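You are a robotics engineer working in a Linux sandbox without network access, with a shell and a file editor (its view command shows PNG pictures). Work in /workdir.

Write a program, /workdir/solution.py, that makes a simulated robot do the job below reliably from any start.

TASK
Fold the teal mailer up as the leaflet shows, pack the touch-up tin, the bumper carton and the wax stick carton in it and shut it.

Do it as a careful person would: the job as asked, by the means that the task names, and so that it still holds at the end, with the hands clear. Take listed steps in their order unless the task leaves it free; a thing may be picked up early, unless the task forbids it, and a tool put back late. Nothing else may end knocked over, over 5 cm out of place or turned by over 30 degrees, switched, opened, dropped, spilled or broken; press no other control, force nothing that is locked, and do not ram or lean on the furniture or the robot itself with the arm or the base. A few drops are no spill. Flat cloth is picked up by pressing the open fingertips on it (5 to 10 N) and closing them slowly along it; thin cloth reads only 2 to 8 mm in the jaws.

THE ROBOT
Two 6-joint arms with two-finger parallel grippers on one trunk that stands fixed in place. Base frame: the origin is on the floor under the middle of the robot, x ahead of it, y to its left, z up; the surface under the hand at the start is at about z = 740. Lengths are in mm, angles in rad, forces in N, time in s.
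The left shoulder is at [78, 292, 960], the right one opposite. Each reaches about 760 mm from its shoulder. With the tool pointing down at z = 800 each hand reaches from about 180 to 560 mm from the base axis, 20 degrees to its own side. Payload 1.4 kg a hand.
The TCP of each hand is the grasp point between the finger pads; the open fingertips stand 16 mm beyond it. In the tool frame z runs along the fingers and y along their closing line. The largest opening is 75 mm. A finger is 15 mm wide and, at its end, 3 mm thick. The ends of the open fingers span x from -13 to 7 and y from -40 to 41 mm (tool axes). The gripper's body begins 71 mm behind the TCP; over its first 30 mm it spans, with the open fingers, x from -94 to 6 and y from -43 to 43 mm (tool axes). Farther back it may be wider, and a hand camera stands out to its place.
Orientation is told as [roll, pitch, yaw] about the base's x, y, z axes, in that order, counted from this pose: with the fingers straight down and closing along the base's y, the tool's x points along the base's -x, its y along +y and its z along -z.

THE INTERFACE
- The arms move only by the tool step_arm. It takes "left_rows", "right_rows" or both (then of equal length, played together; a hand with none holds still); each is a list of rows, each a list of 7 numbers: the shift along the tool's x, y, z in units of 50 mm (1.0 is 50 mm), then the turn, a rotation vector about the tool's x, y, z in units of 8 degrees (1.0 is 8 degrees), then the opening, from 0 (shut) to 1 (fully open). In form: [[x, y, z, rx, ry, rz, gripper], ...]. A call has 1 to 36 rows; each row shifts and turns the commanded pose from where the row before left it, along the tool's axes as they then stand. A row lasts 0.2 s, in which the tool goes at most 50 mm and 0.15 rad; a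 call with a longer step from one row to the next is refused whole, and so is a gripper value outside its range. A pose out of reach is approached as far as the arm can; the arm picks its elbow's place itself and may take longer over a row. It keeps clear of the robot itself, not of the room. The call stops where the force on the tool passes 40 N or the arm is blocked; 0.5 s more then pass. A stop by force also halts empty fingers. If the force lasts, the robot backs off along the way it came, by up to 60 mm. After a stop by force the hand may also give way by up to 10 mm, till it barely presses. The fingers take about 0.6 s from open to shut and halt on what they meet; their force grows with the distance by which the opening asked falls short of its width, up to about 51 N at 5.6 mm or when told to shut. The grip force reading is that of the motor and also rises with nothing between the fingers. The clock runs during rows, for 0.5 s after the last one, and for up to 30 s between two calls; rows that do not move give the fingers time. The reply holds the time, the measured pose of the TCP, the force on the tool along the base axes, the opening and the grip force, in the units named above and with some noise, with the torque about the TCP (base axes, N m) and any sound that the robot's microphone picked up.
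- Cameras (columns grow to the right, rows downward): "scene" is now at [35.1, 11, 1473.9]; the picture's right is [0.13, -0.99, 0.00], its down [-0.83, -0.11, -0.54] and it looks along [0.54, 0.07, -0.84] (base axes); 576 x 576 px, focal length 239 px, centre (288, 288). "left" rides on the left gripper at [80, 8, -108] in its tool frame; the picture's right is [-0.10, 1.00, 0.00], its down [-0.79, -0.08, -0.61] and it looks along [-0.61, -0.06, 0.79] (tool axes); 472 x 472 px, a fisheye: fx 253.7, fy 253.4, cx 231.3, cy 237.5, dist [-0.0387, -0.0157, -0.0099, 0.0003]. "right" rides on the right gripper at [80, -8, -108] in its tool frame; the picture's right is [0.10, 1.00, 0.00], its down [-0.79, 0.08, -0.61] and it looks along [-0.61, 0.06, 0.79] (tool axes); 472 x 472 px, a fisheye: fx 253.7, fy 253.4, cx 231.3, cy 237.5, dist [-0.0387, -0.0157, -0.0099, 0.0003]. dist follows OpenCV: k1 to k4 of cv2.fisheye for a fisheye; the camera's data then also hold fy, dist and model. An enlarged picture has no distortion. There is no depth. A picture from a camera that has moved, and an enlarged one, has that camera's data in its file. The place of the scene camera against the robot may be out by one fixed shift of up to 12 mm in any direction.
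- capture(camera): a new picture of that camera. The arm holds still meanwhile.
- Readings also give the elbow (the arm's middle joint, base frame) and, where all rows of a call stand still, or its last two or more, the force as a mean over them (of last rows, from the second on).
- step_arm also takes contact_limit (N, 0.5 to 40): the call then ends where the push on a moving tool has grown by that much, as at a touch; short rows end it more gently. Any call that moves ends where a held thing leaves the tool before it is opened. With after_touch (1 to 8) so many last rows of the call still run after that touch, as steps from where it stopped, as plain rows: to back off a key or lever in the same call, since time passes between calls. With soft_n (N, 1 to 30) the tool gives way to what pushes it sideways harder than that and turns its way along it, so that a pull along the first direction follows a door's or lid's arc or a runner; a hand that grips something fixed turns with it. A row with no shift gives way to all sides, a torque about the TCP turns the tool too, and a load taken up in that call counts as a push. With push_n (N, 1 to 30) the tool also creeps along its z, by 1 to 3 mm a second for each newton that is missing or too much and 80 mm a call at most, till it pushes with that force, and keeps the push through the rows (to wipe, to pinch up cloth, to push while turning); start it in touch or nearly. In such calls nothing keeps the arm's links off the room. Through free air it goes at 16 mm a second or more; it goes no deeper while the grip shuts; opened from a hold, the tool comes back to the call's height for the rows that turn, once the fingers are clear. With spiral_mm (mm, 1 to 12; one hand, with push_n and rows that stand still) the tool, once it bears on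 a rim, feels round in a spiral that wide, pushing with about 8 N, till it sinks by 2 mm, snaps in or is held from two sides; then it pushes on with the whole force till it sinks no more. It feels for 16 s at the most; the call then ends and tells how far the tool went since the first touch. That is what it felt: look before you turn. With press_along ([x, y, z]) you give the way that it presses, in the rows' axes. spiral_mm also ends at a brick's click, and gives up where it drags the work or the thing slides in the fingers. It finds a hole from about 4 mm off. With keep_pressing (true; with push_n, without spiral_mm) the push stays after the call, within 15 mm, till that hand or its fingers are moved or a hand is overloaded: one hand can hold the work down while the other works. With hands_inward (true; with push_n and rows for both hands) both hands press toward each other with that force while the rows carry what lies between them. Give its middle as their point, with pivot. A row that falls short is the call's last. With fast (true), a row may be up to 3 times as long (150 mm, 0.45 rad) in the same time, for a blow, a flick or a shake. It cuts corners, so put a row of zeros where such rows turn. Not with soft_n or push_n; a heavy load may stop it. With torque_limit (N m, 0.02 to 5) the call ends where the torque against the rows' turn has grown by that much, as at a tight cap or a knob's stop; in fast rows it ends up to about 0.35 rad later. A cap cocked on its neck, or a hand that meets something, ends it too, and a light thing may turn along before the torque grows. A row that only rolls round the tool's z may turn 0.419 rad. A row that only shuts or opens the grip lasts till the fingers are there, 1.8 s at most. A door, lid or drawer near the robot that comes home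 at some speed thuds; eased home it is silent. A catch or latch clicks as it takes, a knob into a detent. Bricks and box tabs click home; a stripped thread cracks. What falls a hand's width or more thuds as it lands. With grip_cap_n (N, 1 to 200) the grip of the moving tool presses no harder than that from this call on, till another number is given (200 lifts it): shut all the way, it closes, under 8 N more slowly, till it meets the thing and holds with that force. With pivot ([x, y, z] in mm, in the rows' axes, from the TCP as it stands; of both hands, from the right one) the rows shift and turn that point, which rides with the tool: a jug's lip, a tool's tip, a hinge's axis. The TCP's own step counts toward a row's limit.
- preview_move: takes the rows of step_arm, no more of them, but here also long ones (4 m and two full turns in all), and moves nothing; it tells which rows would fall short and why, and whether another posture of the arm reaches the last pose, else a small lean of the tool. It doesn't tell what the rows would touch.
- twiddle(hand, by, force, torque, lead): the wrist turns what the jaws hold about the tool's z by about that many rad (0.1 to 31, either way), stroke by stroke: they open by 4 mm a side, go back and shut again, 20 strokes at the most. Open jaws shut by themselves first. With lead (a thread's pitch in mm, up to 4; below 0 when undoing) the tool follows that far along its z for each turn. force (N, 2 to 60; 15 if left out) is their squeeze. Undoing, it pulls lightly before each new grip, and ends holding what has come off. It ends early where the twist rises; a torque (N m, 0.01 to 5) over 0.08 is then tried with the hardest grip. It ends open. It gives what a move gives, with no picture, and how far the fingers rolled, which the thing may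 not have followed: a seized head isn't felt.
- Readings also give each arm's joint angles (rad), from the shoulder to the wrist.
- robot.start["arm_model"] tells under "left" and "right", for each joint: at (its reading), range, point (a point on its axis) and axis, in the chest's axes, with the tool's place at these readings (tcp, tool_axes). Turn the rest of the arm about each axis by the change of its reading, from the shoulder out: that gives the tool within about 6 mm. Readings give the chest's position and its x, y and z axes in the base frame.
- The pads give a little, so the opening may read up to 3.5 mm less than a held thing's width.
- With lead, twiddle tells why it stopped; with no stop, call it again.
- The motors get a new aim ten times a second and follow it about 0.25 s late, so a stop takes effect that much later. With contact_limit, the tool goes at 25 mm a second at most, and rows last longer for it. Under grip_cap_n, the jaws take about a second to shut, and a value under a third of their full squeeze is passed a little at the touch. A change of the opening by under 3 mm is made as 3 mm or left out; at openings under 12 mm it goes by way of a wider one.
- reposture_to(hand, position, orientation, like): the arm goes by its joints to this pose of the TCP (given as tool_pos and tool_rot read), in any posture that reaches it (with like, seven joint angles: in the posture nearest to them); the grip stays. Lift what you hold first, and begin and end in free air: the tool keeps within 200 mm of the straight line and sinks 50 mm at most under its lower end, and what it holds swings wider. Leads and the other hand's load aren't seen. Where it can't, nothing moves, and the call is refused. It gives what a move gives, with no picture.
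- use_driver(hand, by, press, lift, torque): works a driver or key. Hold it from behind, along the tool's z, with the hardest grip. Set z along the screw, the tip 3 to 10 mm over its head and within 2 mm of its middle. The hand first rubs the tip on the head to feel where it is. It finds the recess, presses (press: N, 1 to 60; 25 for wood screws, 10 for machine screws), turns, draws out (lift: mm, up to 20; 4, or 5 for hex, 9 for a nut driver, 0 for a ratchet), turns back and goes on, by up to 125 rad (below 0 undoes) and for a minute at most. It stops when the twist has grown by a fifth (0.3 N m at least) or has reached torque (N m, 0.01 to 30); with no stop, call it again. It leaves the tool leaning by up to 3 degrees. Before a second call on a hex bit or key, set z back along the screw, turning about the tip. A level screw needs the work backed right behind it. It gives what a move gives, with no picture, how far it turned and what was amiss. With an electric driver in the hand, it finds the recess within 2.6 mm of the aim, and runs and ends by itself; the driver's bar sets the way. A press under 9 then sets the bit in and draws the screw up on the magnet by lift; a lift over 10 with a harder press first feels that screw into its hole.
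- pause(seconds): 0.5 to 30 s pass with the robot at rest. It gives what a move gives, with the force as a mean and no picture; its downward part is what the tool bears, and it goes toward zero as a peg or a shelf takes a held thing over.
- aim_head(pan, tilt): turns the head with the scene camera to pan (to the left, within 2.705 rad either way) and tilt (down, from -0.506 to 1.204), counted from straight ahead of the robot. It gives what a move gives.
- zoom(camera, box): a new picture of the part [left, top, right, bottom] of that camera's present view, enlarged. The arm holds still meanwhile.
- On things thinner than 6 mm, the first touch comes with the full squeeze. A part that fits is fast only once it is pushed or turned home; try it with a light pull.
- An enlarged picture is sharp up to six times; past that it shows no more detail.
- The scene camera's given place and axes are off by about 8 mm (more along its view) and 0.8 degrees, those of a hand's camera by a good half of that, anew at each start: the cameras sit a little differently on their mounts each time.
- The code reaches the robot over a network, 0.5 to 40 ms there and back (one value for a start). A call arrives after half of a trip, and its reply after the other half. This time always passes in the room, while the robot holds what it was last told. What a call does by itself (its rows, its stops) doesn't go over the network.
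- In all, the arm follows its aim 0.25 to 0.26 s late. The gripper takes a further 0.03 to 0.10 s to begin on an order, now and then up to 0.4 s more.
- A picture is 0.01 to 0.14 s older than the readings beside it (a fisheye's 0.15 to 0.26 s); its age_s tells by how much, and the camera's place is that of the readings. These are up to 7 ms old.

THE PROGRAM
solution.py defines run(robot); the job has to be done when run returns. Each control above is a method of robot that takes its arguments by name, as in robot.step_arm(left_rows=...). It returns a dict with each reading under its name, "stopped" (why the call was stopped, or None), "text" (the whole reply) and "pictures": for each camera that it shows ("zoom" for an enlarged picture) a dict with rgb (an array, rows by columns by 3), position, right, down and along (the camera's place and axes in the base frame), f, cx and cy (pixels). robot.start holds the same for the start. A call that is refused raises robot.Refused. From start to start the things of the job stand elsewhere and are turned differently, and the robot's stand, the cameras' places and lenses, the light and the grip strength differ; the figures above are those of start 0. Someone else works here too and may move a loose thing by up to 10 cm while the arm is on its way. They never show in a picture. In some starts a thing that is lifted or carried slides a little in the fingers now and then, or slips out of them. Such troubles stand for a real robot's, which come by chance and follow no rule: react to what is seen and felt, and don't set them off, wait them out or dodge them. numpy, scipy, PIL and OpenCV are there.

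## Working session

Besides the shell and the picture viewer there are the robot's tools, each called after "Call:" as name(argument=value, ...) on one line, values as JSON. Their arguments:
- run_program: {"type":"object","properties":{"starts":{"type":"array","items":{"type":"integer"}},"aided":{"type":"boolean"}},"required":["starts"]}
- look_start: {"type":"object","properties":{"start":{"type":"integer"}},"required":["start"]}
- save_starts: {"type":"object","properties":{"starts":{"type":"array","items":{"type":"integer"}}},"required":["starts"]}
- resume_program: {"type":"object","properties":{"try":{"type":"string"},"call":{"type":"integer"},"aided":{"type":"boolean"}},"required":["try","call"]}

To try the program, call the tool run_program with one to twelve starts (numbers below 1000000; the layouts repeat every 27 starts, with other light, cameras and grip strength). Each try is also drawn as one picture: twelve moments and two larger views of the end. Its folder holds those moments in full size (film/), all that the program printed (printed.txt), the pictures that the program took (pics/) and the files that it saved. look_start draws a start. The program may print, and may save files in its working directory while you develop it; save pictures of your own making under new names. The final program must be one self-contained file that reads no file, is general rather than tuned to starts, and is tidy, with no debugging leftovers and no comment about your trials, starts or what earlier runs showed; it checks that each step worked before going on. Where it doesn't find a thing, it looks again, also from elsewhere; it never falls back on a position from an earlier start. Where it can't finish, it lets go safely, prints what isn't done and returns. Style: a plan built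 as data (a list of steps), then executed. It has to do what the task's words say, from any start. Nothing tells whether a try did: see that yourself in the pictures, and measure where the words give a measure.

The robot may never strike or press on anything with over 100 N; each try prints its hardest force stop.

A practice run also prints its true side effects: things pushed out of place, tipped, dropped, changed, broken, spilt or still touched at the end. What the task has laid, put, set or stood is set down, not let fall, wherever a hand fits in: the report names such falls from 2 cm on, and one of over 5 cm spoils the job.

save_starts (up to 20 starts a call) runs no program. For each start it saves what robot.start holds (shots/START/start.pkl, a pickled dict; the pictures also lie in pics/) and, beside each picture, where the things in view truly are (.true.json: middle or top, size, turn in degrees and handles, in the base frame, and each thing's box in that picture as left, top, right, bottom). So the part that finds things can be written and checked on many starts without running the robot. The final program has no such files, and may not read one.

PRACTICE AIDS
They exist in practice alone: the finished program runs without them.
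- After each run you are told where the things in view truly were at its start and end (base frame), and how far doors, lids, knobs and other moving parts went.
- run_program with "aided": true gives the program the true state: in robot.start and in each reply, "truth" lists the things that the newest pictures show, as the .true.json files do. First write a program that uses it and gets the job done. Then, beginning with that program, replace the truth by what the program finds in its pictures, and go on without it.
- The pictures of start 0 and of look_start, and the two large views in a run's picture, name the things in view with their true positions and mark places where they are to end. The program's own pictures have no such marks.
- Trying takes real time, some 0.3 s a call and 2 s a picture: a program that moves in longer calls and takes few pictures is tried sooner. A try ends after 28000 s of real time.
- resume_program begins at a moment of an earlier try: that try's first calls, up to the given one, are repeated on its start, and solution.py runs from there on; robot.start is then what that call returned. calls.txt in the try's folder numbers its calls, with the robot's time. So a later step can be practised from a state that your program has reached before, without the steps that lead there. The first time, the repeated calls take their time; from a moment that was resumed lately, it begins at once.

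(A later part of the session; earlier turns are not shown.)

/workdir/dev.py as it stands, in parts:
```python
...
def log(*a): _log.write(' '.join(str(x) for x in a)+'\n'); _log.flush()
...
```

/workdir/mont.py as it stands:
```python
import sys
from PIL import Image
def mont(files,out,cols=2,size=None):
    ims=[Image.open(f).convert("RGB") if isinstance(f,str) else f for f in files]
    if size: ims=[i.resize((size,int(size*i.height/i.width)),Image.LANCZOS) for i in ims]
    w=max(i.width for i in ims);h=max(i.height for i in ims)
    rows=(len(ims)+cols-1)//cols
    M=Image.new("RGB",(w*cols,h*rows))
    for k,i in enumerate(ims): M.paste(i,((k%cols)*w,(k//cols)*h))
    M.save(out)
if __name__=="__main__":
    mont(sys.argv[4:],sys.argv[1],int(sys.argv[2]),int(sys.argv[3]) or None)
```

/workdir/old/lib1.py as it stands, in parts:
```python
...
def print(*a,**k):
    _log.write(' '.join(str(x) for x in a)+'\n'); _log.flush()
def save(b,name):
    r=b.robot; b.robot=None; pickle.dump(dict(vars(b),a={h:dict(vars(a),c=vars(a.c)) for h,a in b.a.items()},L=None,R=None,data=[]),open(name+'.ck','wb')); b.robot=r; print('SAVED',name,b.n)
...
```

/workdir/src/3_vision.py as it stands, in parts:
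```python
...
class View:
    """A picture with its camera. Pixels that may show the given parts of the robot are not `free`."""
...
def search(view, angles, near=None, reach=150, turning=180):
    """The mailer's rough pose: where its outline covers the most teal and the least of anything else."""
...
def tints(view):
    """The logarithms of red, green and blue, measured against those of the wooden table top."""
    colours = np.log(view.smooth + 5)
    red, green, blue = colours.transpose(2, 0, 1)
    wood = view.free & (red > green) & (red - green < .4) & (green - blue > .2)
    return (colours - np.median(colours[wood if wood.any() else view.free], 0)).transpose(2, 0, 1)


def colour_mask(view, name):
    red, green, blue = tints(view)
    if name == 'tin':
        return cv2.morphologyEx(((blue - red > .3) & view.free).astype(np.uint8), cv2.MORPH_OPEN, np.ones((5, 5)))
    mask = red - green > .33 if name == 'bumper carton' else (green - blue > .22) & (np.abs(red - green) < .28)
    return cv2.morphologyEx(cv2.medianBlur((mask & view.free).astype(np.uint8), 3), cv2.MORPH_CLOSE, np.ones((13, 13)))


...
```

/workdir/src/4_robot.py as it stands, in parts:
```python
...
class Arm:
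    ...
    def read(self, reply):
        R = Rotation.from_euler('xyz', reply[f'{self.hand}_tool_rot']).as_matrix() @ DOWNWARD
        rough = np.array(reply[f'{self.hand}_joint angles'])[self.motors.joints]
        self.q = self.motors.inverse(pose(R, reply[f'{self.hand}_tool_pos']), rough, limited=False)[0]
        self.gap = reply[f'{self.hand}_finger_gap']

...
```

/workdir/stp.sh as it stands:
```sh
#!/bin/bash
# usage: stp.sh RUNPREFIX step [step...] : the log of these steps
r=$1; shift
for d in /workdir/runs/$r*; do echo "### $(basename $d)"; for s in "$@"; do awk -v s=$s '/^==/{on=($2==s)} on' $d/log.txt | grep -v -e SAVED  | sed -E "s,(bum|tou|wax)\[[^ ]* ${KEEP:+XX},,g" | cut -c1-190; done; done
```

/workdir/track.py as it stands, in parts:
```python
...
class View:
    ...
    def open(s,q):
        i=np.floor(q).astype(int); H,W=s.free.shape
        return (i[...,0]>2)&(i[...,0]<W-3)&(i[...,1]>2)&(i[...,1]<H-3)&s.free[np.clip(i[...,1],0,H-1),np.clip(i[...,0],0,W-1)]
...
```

```bash
cd /workdir; cat > tops.sh <<'E'
#!/bin/bash
# per roll: pre-bend, finger place at the end of the rise, (top, inner) at each waypoint of the turn
python3 - "$@" <<'P'
import sys,re,glob
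for r in sys.argv[1:]:
  for d in sorted(glob.glob(f'/workdir/runs/{r}*')):
    try: L=open(d+'/log.txt').read().split('\n')
    except: continue
    A={}; mx={}; on=None
    for l in L+['== 99']:
        if l.startswith('[') and ' see ' not in l:
            for k,v in re.findall(r' ([lr][tio])=(-?\d+)',l): A[k]=int(v); mx[k]=max(mx.get(k,0),int(v))
        if l.startswith('==') or l.startswith('RECOVER'):
            if on and seq: print(d.split('/')[-1][:13],on,'pre',pre,' '.join(seq),'max',mx.get(on+'t'),mx.get(on+'i'),res)
            on={'16':'l','19':'r'}.get(l.split()[1]) if l.startswith('==') else None; seq=[]; res=''; pre=mx.get(f'{on}i'); n=0
        elif on and 'turn_side' in l and l.startswith('[') and A.get(on+'o',0)>=84:
            p=re.search(r'\| . \[(\d+),-?\d+,(\d+)\]',l); n+=1
            if n in(1,2,5,8,9,10,11): seq.append(f"({p[1]},{p[2]}){A.get(on+'t')}/{A.get(on+'i')}")
        elif on and 'click' in l: res+='c'*l.count('click')
        elif on and 'roll_side:13' in l: res+='.'
        elif on and l.startswith('TROUBLE'): res+=' TROUBLE'
P
E
chmod +x tops.sh; ./tops.sh 08 09 10 | cut -c1-200 | tail -45
```

```text
095_start1 l pre 42 (103,90)9/26 (90,86)21/39 (80,74)58/41 (80,60)80/53 (79,54)89/52 (74,41)97/49 (67,33)97/49 max 99 112 .cc
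095_start1 r pre 39 (102,88)4/22 (93,85)22/34 (80,77)53/39 (79,57)99/39 (78,52)99/45 (73,41)99/50 (65,34)99/46 max 99 110 .cc
095_start7 l pre 53 (103,91)7/33 (90,86)14/47 (82,75)44/55 (80,64)66/64 (79,56)66/75 (73,43)72/74 (67,32)76/72 max 77 112 ... TROUBLE
095_start7 l pre 112 (277,30)76/103 (191,14)76/103 (169,60)76/103 (122,86)76/103 (105,86)76/103 (90,76)76/103 (87,84)74/106 max 78 112 ... TROUBLE
095_start7 l pre 112 (278,29)76/104 (191,13)76/104 (169,60)76/104 (123,87)76/104 (104,86)76/104 (92,76)76/104 (86,85)74/106 max 80 113 ..cc
095_start7 r pre 42 (103,90)8/25 (91,85)21/39 (81,77)51/40 (81,59)97/36 (79,53)97/46 (74,44)98/51 (65,34)98/47 max 99 109 cc.
096_start7 l pre None (103,91)7/33 (90,86)14/46 (82,76)36/62 (79,63)58/71 (78,55)65/76 (74,42)66/82 (66,33)66/82 max 68 114  TROUBLE
098_start7 l pre None (103,91)7/35 (89,86)15/48 (82,76)33/65 (80,63)52/78 (78,55)64/78 (72,43)64/82 (67,32)64/85 max 64 122 ... TROUBLE
099_start7 l pre None (106,89)7/34 (94,82)22/46 (85,76)43/51 (82,60)80/51 (80,51)92/54 (72,43)95/49 (66,34)95/49 max 98 110  TROUBLE
100_start7 l pre None (106,89)8/32 (94,82)21/47 (85,76)43/52 (82,60)81/52 (80,51)93/52 (73,43)97/48 (66,34)97/48 max 99 108 .cc
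101_start28 l pre 31 (108,84)4/18 (98,79)35/18 (94,76)63/18 (77,77)66/26 max 67 31  TROUBLE
101_start28 l pre 31 (86,101)89/13 (79,98)97/13 (73,89)97/29 (65,56)98/62 (58,47)98/64 (49,42)98/64 (47,41)98/64 max 98 64 ... TROUBLE
101_start28 l pre 64 (67,117)59/35 (79,59)87/45 (67,36)91/54 (81,29)98/64 max 98 109 .cc
101_start29 l pre 40 (105,88)7/23 (93,82)25/34 (84,76)56/38 (82,55)98/42 (80,50)98/47 (74,42)98/47 (68,34)98/47 max 99 110 .cc
101_start29 r pre 34 (107,83)4/20 (98,79)28/20 (80,77)64/29 (79,62)94/32 (79,50)98/48 (73,44)98/47 (66,36)98/46 max 99 108 cc.
101_start30 l pre 40 (107,85)7/23 (94,81)29/32 (83,76)55/36 (80,64)83/37 (79,53)99/41 (73,43)99/45 (66,33)99/46 max 99 107 cc.
101_start30 r pre 33 (107,88)6/18 (98,79)22/18 (80,79)56/27 (81,60)97/32 (77,53)99/42 (72,47)99/42 (65,37)99/42 max 99 107 cc.
101_start31 l pre 38 (108,83)7/21 (94,81)39/24 (84,76)62/31 (83,63)89/39 (78,52)99/43 (72,42)99/45 (66,33)99/45 max 99 106 .cc
101_start31 r pre 34 (107,83)4/19 (98,78)36/19 (80,79)58/24 (80,63)94/31 (77,56)99/37 (73,45)99/45 (65,35)99/44 max 99 110 .cc
101_start32 l pre 32 (109,82)4/18 (102,77)12/16 (95,77)52/16 (92,75)62/16 (91,73)66/23 (89,70)69/23 (92,77)69/23 max 69 32  TROUBLE
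101_start32 l pre 32 (93,77)61/21 (90,80)59/21 (84,76)66/26 (79,74)67/25 (79,70)69/23 (78,69)69/23 (79,77)69/23 max 69 32  TROUBLE
101_start32 l pre 32 (94,78)64/21 (90,79)62/21 (83,77)66/26 (79,74)67/24 (79,70)69/23 (79,78)69/23 max 69 32  TROUBLE
101_start32 l pre 32 (93,79)64/21 (91,80)64/21 (83,77)66/26 (79,74)68/24 (79,71)69/23 (80,78)69/23 max 69 32  TROUBLE
101_start35 l pre 38 (107,86)8/18 (94,83)34/26 (84,76)63/30 (82,58)90/46 (81,49)98/52 (75,42)98/49 (68,34)98/48 max 98 110 .cc
101_start35 r pre 35 (108,84)4/21 (97,80)16/21 (80,79)48/33 (81,61)94/33 (78,54)99/40 (72,44)99/44 (66,35)99/46 max 99 110 .cc
```

```bash
cd /workdir && for s in 28 32 29 31 30 35; do echo $s: $(./stp.sh 101_start$s 6 7 8 9 10 11 12 13 14 15 | awk '/^== 15/{c++} c<2' | grep -v ' see ' | grep -oE ' (front|back)=[-0-9]+|^== [0-9]+' | tr -d '\n' | sed 's/ front=/ f/g; s/ back=/ b/g; s/== / #/g' | sed 's/.*#9/#9/'); done; ls runs/101_start32/ | head -20 | tr '\n' ' '; ls runs/101_start32/film
```

```text
28: #9 f83 #10 #11 b81 b71 b73 #12 f82 #12 b82 b80 f82 #13 #14 b79 b82 b85 b89 #14 b79 b82 b85 b87 #14 b92 #15 f90 f92
32: #9 b80 f84 #10 f83 #11 b73 #12 #13 b74 #14 b79 b83 b86 b89 #15 f89 f92
29: #9 b80 f84 b81 f83 #10 #11 b80 b71 b73 #12 f84 #13 #14 b78 b82 b85 b88 #15 f92
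31: #9 b80 f84 b81 #10 #11 b72 #12 f83 f84 b72 #13 #14 b78 b82 b85 b90 #15 f92
30: #9 f85 #10 f83 f85 f84 #11 b71 b72 #12 #13 #14 b78 b82 b85 b90 #15 b88 f92
35: #9 b80 f84 b81 f83 #10 #11 b80 b73 #12 f84 f83 #13 #14 b78 b82 b85 b87 #15 f92
0.ck 1.ck 10.ck 11.ck 12.ck 13.ck 14.ck 15.ck 2.ck 3.ck 4.ck 5.ck 6.ck 7.ck 8.ck 9.ck calls.txt f008b.jpg f008t.jpg f008w.jpg 00_0s.png
01_36s.png
02_68s.png
03_96s.png
04_135s.png
05_192s.png
06_270s.png
07_378s.png
08_525s.png
09_603s.png
10_702s.png
11_794s.png
```

```bash
cd /workdir && for s in 28 32 29 31 30 35; do echo "# $s"; ./stp.sh 101_start$s 14 15 | awk '/^== 15/{c++} c<2' | grep -E 'straighten:1[23]' | tail -10| sed -E 's/straighten://; s/ g0//; s/^\[[0-9]+\] //; s/\| l //' | tr '\n' ';' ; echo; done
```

```text
# 28
12  [75,95,119] e[-3,2,5];13  [75,81,126] e[-3,-2,9];13 back=92 lid=-0 [76,73,127] e[-2,0,8];13 lw=-0 [78,71,126] e[0,7,6];13  [79,70,123] e[1,7,4];12 front=90 [94,-76,49] e[4,-2,1];13 front=92 [94,-73,49] e[4,-1,0];13  [95,-73,49] e[5,-3,0];13  [94,-73,50] e[4,-5,0];13  [94,-73,50] e[4,-5,0];
# 32
12 back=79 lw=1 lid=-1 [77,94,114] e[-1,-3,1];13 back=83 [79,78,114] e[1,-8,-2];13 back=86 [80,71,119] e[2,-4,0];13 back=89 [79,63,120] e[1,0,0];13  [79,63,120] e[1,0,0];12 front=89 [94,-76,48] e[4,-3,0];13 front=92 [94,-73,48] e[4,-1,-1];13  [94,-72,48] e[4,-3,-1];13  [94,-72,49] e[4,-5,-1];13  [94,-72,49] e[4,-4,-1];
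# 29
12 back=78 [77,98,112] e[-1,0,0];13 back=82 [77,82,113] e[-1,-5,-3];13 back=85 [78,72,119] e[0,-3,1];13 back=88 [78,65,120] e[0,2,0];13  [79,65,121] e[1,1,1];12 front=92 m[403,-1]-88 [93,-74,47] e[3,-1,-1];13  [93,-74,47] e[3,-3,-2];13 m[404,-1]-88 [94,-73,47] e[4,-4,-2];13  [94,-73,47] e[4,-5,-2];13  [94,-73,48] e[4,-5,-2];
# 31
12 back=78 [79,98,113] e[1,-2,1];13 back=82 [80,82,113] e[2,-6,-3];13 back=85 [78,73,120] e[0,-3,2];13 back=90 [79,63,122] e[1,-1,2];13  [79,62,122] e[1,-1,2];12 front=92 [93,-74,48] e[3,-1,0];13  [94,-73,48] e[4,-2,-1];13  [94,-73,49] e[4,-4,-1];13  [94,-73,49] e[4,-5,-1];13  [94,-73,49] e[4,-5,-1];
# 30
12 back=78 lw=1 lid=-1 [76,97,112] e[-2,-3,0];13 back=82 [78,82,111] e[0,-6,-5];13 back=85 [78,73,119] e[0,-3,1];13 back=90 lid=-3 m[408,1]-91 tuck=-1 [78,63,120] e[0,-1,0];13  [78,63,120] e[0,0,0];12 front=92 [93,-77,47] e[3,-4,-2];13  [93,-76,47] e[3,-4,-2];13  [93,-75,47] e[3,-6,-3];13 m[409,1]-92 [93,-74,47] e[3,-6,-3];13 m[411,1]-93 [94,-70,48] e[4,-2,-2];
# 35
12 back=78 [74,95,111] e[-4,-3,-1];13 back=82 [76,80,113] e[-2,-7,-3];13 back=85 [76,72,119] e[-2,-3,0];13 back=87 lw=2 [77,66,121] e[-1,2,1];13  [77,66,121] e[-1,2,1];12 front=92 [93,-77,46] e[3,-4,-2];13  [93,-77,47] e[3,-5,-2];13  [93,-76,47] e[3,-6,-2];13 m[428,1]-89 [93,-70,48] e[3,-3,-2];13 m[429,1]-89 [93,-70,48] e[3,-2,-2];
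```

```bash
cd /workdir && KEEP=1 ./stp.sh 101_start30 20 22 | head -42; ls runs/101_start30/f*w.jpg | tail -12
```

```text
### 101_start30
== 20 find the things
[395] change_hold:3  | r [233,-28,188] e[3,2,-2] g24
[396] release:1 m[412,0]-94 | l [86,-22,102] e[-1,0,-3] g0
[397] change_hold:6  | r [232,-30,190] e[2,0,0] g24
[398] survey:2  | l [431,210,209] e[1,0,-1] g0 | r [430,209,210] e[0,-1,0] g24
[401] locate_mailer:9  | l [195,330,175] e[-2,1,-5] g75 | r [200,330,179] e[-2,1,-1] g75
[403] see l locate_mailer:15 173 0.85  [-3.1 -1.1 -0.1]
[403] see r locate_mailer:15 147 0.84  [ 0.9 -0.8 -0.3]
[405] see l locate_mailer:15 178 0.87  [0.1 0.4 0.1]
[405] see r locate_mailer:15 144 0.82  [-0.1 -0.7 -0.1]
[407] inbox tin False
[407] inbox wax False
[407] inbox bum False
[407] find wax (array([ 585.5, -298.1]), 5) [599, -295, 749]1
[407] find bum (array([ 503.1, -398.7]), 173) [517, -396, 750]-12
[407] find tin (array([548.7, 388. ]), 0) [559, 389, 751]30
== 22 pack the wax stick carton
[428] change_hold:6  | l [232,-29,188] e[2,1,-2] g63 | r [230,-29,190] e[0,1,0] g75
[429] pick:3  | r [300,535,126] e[-2,-5,-4] g75
[430] glance:2  | r [300,570,72] e[1,0,-3] g75
[431] find wax (array([ 588.9, -297.6]), -179) [599, -295, 749]1
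[432] glance:2  | r [297,581,33] e[0,-2,-5] g75
[433] find wax False [599, -295, 749]1
TROUBLE 22 the wax stick carton is gone from its place
RECOVER
[434] withdraw:8  | l [290,391,282] e[0,1,-1] g63
[435] withdraw:8  | r [299,527,128] e[1,1,0] g75
[436] let_go:14  | l [431,209,209] e[1,-1,-1] g63
[438] let_go:14  | r [430,207,211] e[0,-3,1] g75
[440] survey:2  | l [431,210,209] e[1,0,-1] g63 | r [429,208,211] e[-1,-2,1] g75
[443] locate_mailer:9  | l [201,330,180] e[-1,0,0] g75 | r [196,332,179] e[-2,1,-1] g75
[445] see l locate_mailer:15 181 0.89  [ 0.1 -1.2  0. ] rw:-11/-3
[445] see r locate_mailer:15 139 0.79  [-0.6 -4.6 -0.1] rw:-7/-3
rescan
[447] see l locate_mailer:15 177 0.88  [0.1 1.  0.1]
[447] see r locate_mailer:15 140 0.8  [-0.3 -0.9 -0.1]
[449] inbox tin (1660, array([-72, -28]), array([-28,  22]))
[449] inbox wax False
[449] inbox bum False
[449] find wax (array([ 587.2, -298.7]), -176) [599, -295, 749]1
[449] find bum (array([ 503.5, -399. ]), 173) [517, -396, 750]-12
runs/101_start30/f407w.jpg
runs/101_start30/f431w.jpg
runs/101_start30/f433w.jpg
runs/101_start30/f449w.jpg
runs/101_start30/f453w.jpg
runs/101_start30/f455w.jpg
runs/101_start30/f471w.jpg
runs/101_start30/f475w.jpg
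runs/101_start30/f477w.jpg
runs/101_start30/f493w.jpg
runs/101_start30/f497w.jpg
runs/101_start30/f499w.jpg
```

```bash
cd /workdir && ./stp.sh 101_start35 26 27 | head -50
```

```text
### 101_start35
== 26 bend the tuck flap
[584] bend_tuck:3 lid=8 m[432,6]-88t1 tuck=16 | l [53,38,188] e[3,-12,-3] g2
[585] bend_tuck:3 lid=6 m[433,5]-88t4 tuck=56 | l [52,45,185] e[2,1,-1] g2
[586] bend_tuck:3 lid=4 m[433,5]-88t3 tuck=76 | l [53,42,183] e[3,0,1] g2
== 27 shut the lid
[587] shut_lid:18 lid=3 m[433,5]-88t2 | r [-2,23,254] e[-3,2,20] g75
[588] see r shut_lid:20 116 0.94  [ 1.  -0.9 -2.6] rt:84/81
[589] shut_lid:22 tuck=77 | r [2,20,192] e[2,4,1] g44
[590] shut_lid:23 m[437,6]-90 tuck=72 | l [50,50,183] e[0,2,0] g16
[591] shut_lid:25 back=91 lid=6 m[437,7]-90 tuck=64 | l [230,-28,190] e[0,2,0] g16
[592] shut_lid:29 lid=14 tuck=68 | r [-2,-2,184] e[-2,2,7] g44
[593] shut_lid:29 lid=22 tuck=74 | r [-3,-15,171] e[-3,-3,9] g47
[594] shut_lid:29 lid=31 tuck=77 | r [-2,-28,157] e[-2,-12,8] g47
[595] shut_lid:29 lid=44 m[456,9]-93 tuck=67 | r [-7,-29,139] e[-7,-9,6] g44
[596] shut_lid:29 lid=56 m[461,9]-93 tuck=64 | r [-7,-37,117] e[-7,-10,3] g41
[597] shut_lid:29 lid=69 m[466,7]-92 tuck=55 | r [-6,-41,95] e[-6,-8,-3] g39
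[598] shut_lid:29 lid=72 m[468,7]-92 tuck=53 | r [-6,-42,90] e[-6,-4,-2] g36
[599] shut_lid:29 lid=73 m[469,7]-92 | r [-5,-45,85] e[-5,-2,0] g39
[600] shut_lid:30 lid=81 m[469,6]-92 tuck=44 | r [10,-32,83] e[10,-23,-19] g70
[601] shut_lid:32 lid=83 m[470,6]-92 | r [16,-46,68] e[16,-34,-24] g70
[602] shut_lid:32 lid=86 tuck=45 | r [14,-47,59] e[14,-32,-23] g70
[603] shut_lid:32 tuck=53 | r [14,-45,55] e[14,-29,-20] g70
[604] shut_lid:32  | r [14,-45,54] e[14,-29,-18] g69
[606] shut_lid:34 lid=54 m[491,13]-94 tuck=44 | r [0,-16,136] e[0,-3,2] g70
[607] shut_lid:36  | r [235,-30,192] e[5,0,2] g70
[609] shut_lid:38  | r [170,-60,112] e[0,0,2] g70
[610] see r shut_lid:39 40 0.12 REJECTED [0. 0. 0.] lid:90/54 tuck:88/44 back:88/91 rt:84/81
[611] see r shut_lid:39 260 0.69  [ 14.6 -29.8   0.2] lid:59/54 tuck:88/44 back:88/91 rt:84/81
TROUBLE 27 the mailer is not as expected
RECOVER
[612] withdraw:8  | l [284,389,289] e[0,2,3] g16
[613] withdraw:8  | r [252,361,192] e[1,1,2] g70
[614] let_go:14  | l [429,211,208] e[-1,1,-2] g16
[616] let_go:14  | r [432,210,211] e[2,0,1] g70
[618] survey:2  | l [429,211,208] e[-1,1,-2] g16 | r [431,210,211] e[1,0,1] g70
[621] locate_mailer:9  | l [202,378,179] e[-3,-2,-1] g75 | r [194,380,180] e[-2,0,0] g73
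[623] see l locate_mailer:15 248 0.85  [-3.9 -0.6  0.9] tuck:88/44 rt:84/81
[623] see r locate_mailer:15 224 0.82  [-2.1 -4.   0.6] tuck:88/44 rw:89/93 rt:84/81
rescan lid:52>55/54 tuck:88>88/44 rw:89>89/93
[625] see l locate_mailer:15 253 0.83  [-1.2  0.5  0.7] tuck:88/44 lw:95/99 rw:89/93 rt:84/81
[625] see r locate_mailer:15 218 0.81  [-0.9 -1.1  0.4] tuck:87/44 lw:95/99 rw:88/93 rt:84/81
[627] inbox tin False
[627] inbox wax False
[627] inbox bum False
[627] find wax False [485, -50, 752]-5
[627] find bum False [494, -1, 753]176
[627] find tin False [489, 66, 754]-63
[628] survey:2  | l [329,299,333] e[-1,-1,3] g75 | r [328,300,331] e[-2,0,1] g73
[631] find wax False [485, -50, 752]-5
```

```bash
cd /workdir && rm -f /tmp/a.png; python3 mont.py /tmp/a.png 2 472 runs/101_start30/f431w.jpg runs/101_start30/f433w.jpg; for s in 29 31; do ./stp.sh 101_start$s 27 | grep -v see | sed 's/shut_lid//' | cut -c1-90; done
```

```text
### 101_start29
== 27 shut the lid
[530] :18 m[408,-3]-86 | r [-10,30,231] e[-10,12,-3] g75
[532] :22 lid=4 | r [-1,0,193] e[-1,0,0] g41
[533] :23 m[407,-3]-86 tuck=72 | l [52,30,183] e[2,0,1] g16
[534] :25 lid=4 tuck=71 | l [230,-28,191] e[0,2,1] g16
[535] :29 back=90 lid=8 tuck=86 | r [-2,-10,179] e[-2,-3,4] g47
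[536] :29 lid=12 tuck=100 | r [-2,-17,165] e[-2,-2,4] g47
[537] :29 lid=13 tuck=112 | r [-4,-21,152] e[-4,-1,6] g47
[538] :29 lid=18 m[408,-3]-86 tuck=115 | r [-4,-24,146] e[-4,-1,14] g44
[539] :29 lid=36 m[417,1]-86 | r [-8,-31,126] e[-8,-2,13] g42
!! 540 stopped in row 6 (right hand): the held thing left the tool
[541] :29 lid=54 m[426,5]-86 tuck=113 | r [-12,-35,103] e[-12,1,7] g39
[542] :29 lid=60 m[427,5]-86 tuck=115 | r [-12,-36,94] e[-12,4,5] g37
[543] :29 lid=62 tuck=112 | r [-12,-39,89] e[-12,6,7] g37
[544] :30 front=89 lid=77 m[414,-4]-87 tuck=100 | r [2,-23,88] e[2,-13,-13] g70
[545] :32 lid=88 m[413,-5]-86 tuck=92 | r [6,-31,74] e[6,-16,-17] g70
[546] :32 lid=91 tuck=88 | r [4,-32,69] e[4,-16,-12] g70
[547] :32  | r [4,-32,68] e[4,-15,-5] g69
[548] :32 | r [4,-32,68] e[4,-15,-3] g69
[550] :34 m[413,-4]-86 | r [-1,-19,132] e[-1,-2,-1] g70
[551] :36  | r [232,-29,189] e[2,1,-1] g70
[553] :38  | r [170,-60,110] e[0,0,0] g70
[555] withdraw:8  | l [283,365,293] e[-1,0,6] g16
[556] withdraw:8  | r [250,356,188] e[0,1,0] g70
[557] let_go:14  | l [434,212,210] e[4,2,0] g16
[559] let_go:14  | r [430,210,210] e[0,0,0] g70
FINAL ok lid~90 lt=81 lw=99 lid=92 rt=81 rw=98 tuck=88
### 101_start31
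== 27 shut the lid
[508] :18  | r [-2,15,235] e[-2,-1,1] g75
[510] :22  | r [1,2,192] e[1,1,3] g43
[511] :23 lid=7 m[387,0]-91 tuck=71 | l [54,29,179] e[4,-4,-2] g16
[512] :25  | l [233,-32,187] e[3,-2,-3] g16
[513] :29 lt=81 lid=11 tuck=80 | r [-1,-10,179] e[-1,-1,4] g46
[514] :29 lid=16 tuck=92 | r [-1,-17,166] e[-1,-1,5] g46
[515] :29 lid=22 tuck=101 | r [-1,-25,152] e[-1,-4,5] g46
[516] :29 lid=26 tuck=109 | r [-2,-26,142] e[-2,-2,10] g44
[517] :29 lid=37 m[391,3]-91 tuck=115 | r [-6,-29,124] e[-6,0,12] g42
!! 518 stopped in row 6 (right hand): the held thing left the tool
[519] :29 front=90 lid=56 m[403,8]-92 tuck=105 | r [-11,-34,103] e[-11,3,7] g40
[520] :29 lid=63 m[404,8]-92 tuck=108 | r [-11,-35,93] e[-11,5,4] g36
[521] :29 tuck=106 | r [-11,-37,90] e[-11,9,9] g39
[522] :30 front=89 lid=78 m[387,-2]-92 tuck=99 | r [3,-23,87] e[3,-12,-13] g70
[523] :32 lid=88 m[385,-3]-92 tuck=92 | r [7,-30,75] e[7,-15,-15] g70
[524] :32 lid=91 tuck=88 | r [6,-31,70] e[6,-15,-11] g70
[525] :32 | r [6,-31,69] e[6,-13,-3] g70
[526] :32  | r [6,-30,69] e[6,-13,-1] g70
[528] :34 | r [-2,-20,131] e[-2,-3,-1] g70
[529] :36  | r [230,-31,190] e[0,-1,0] g70
[531] :38  | r [169,-62,111] e[-1,-2,1] g70
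[533] withdraw:8  | l [293,363,282] e[4,-6,-1] g16
[534] withdraw:8  | r [242,321,191] e[-2,0,2] g70
[535] let_go:14  | l [437,206,207] e[7,-4,-3] g16
[537] let_go:14  | r [429,208,211] e[-1,-2,1] g70
FINAL ok lid~90 lt=81 lw=92 lid=92 rt=81 rw=97 tuck=88
```

View /tmp/a.png

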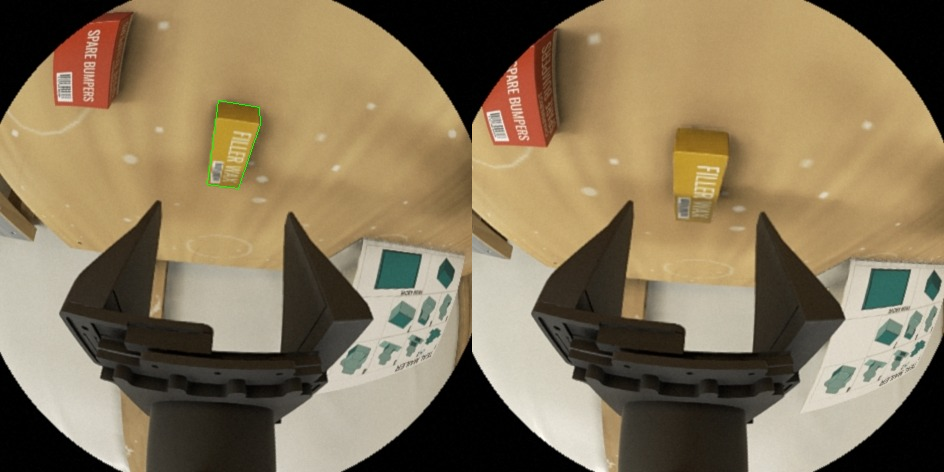

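```bash
cd /workdir && cat > /tmp/m.py <<'E'
import sys,numpy as np,cv2
from PIL import Image
src=''.join(open(f'/workdir/src/{f}').read() for f in ('1_geometry.py','2_mailer.py','3_vision.py')); exec(src)
out=[]
for f in sys.argv[1:]:
    rgb=np.array(Image.open(f)); v=View(dict(rgb=rgb,f=253,cx=231,cy=237,dist=[0,0,0,0]),np.eye(4))
    r,g,b=tints(v); m=colour_mask(v,'wax stick carton')
    s=np.s_[80:260,140:320]
    out.append(np.hstack([cv2.resize(x,None,fx=2,fy=2) for x in (rgb[s],np.dstack([np.clip((g-b)*400+60,0,255).astype(np.uint8)[s]]*3),np.dstack([m[s]*255]*3))]))
    print(np.round((g-b)[130:225:8,215],2),np.round((g-b)[130:225:8,260],2))
Image.fromarray(np.vstack(out)).save('/tmp/a.png')
E
rm -f /tmp/a.png; python3 /tmp/m.py runs/101_start30/f433w.jpg
```

```text
[ 0.58  0.76  0.76  0.62  0.75  0.69  0.67  0.65  0.49 -0.25 -0.19 -0.05] [ 0.01  0.03 -0.02  0.03  0.05  0.03  0.04  0.04  0.07  0.07 -0.06  0.02]
```

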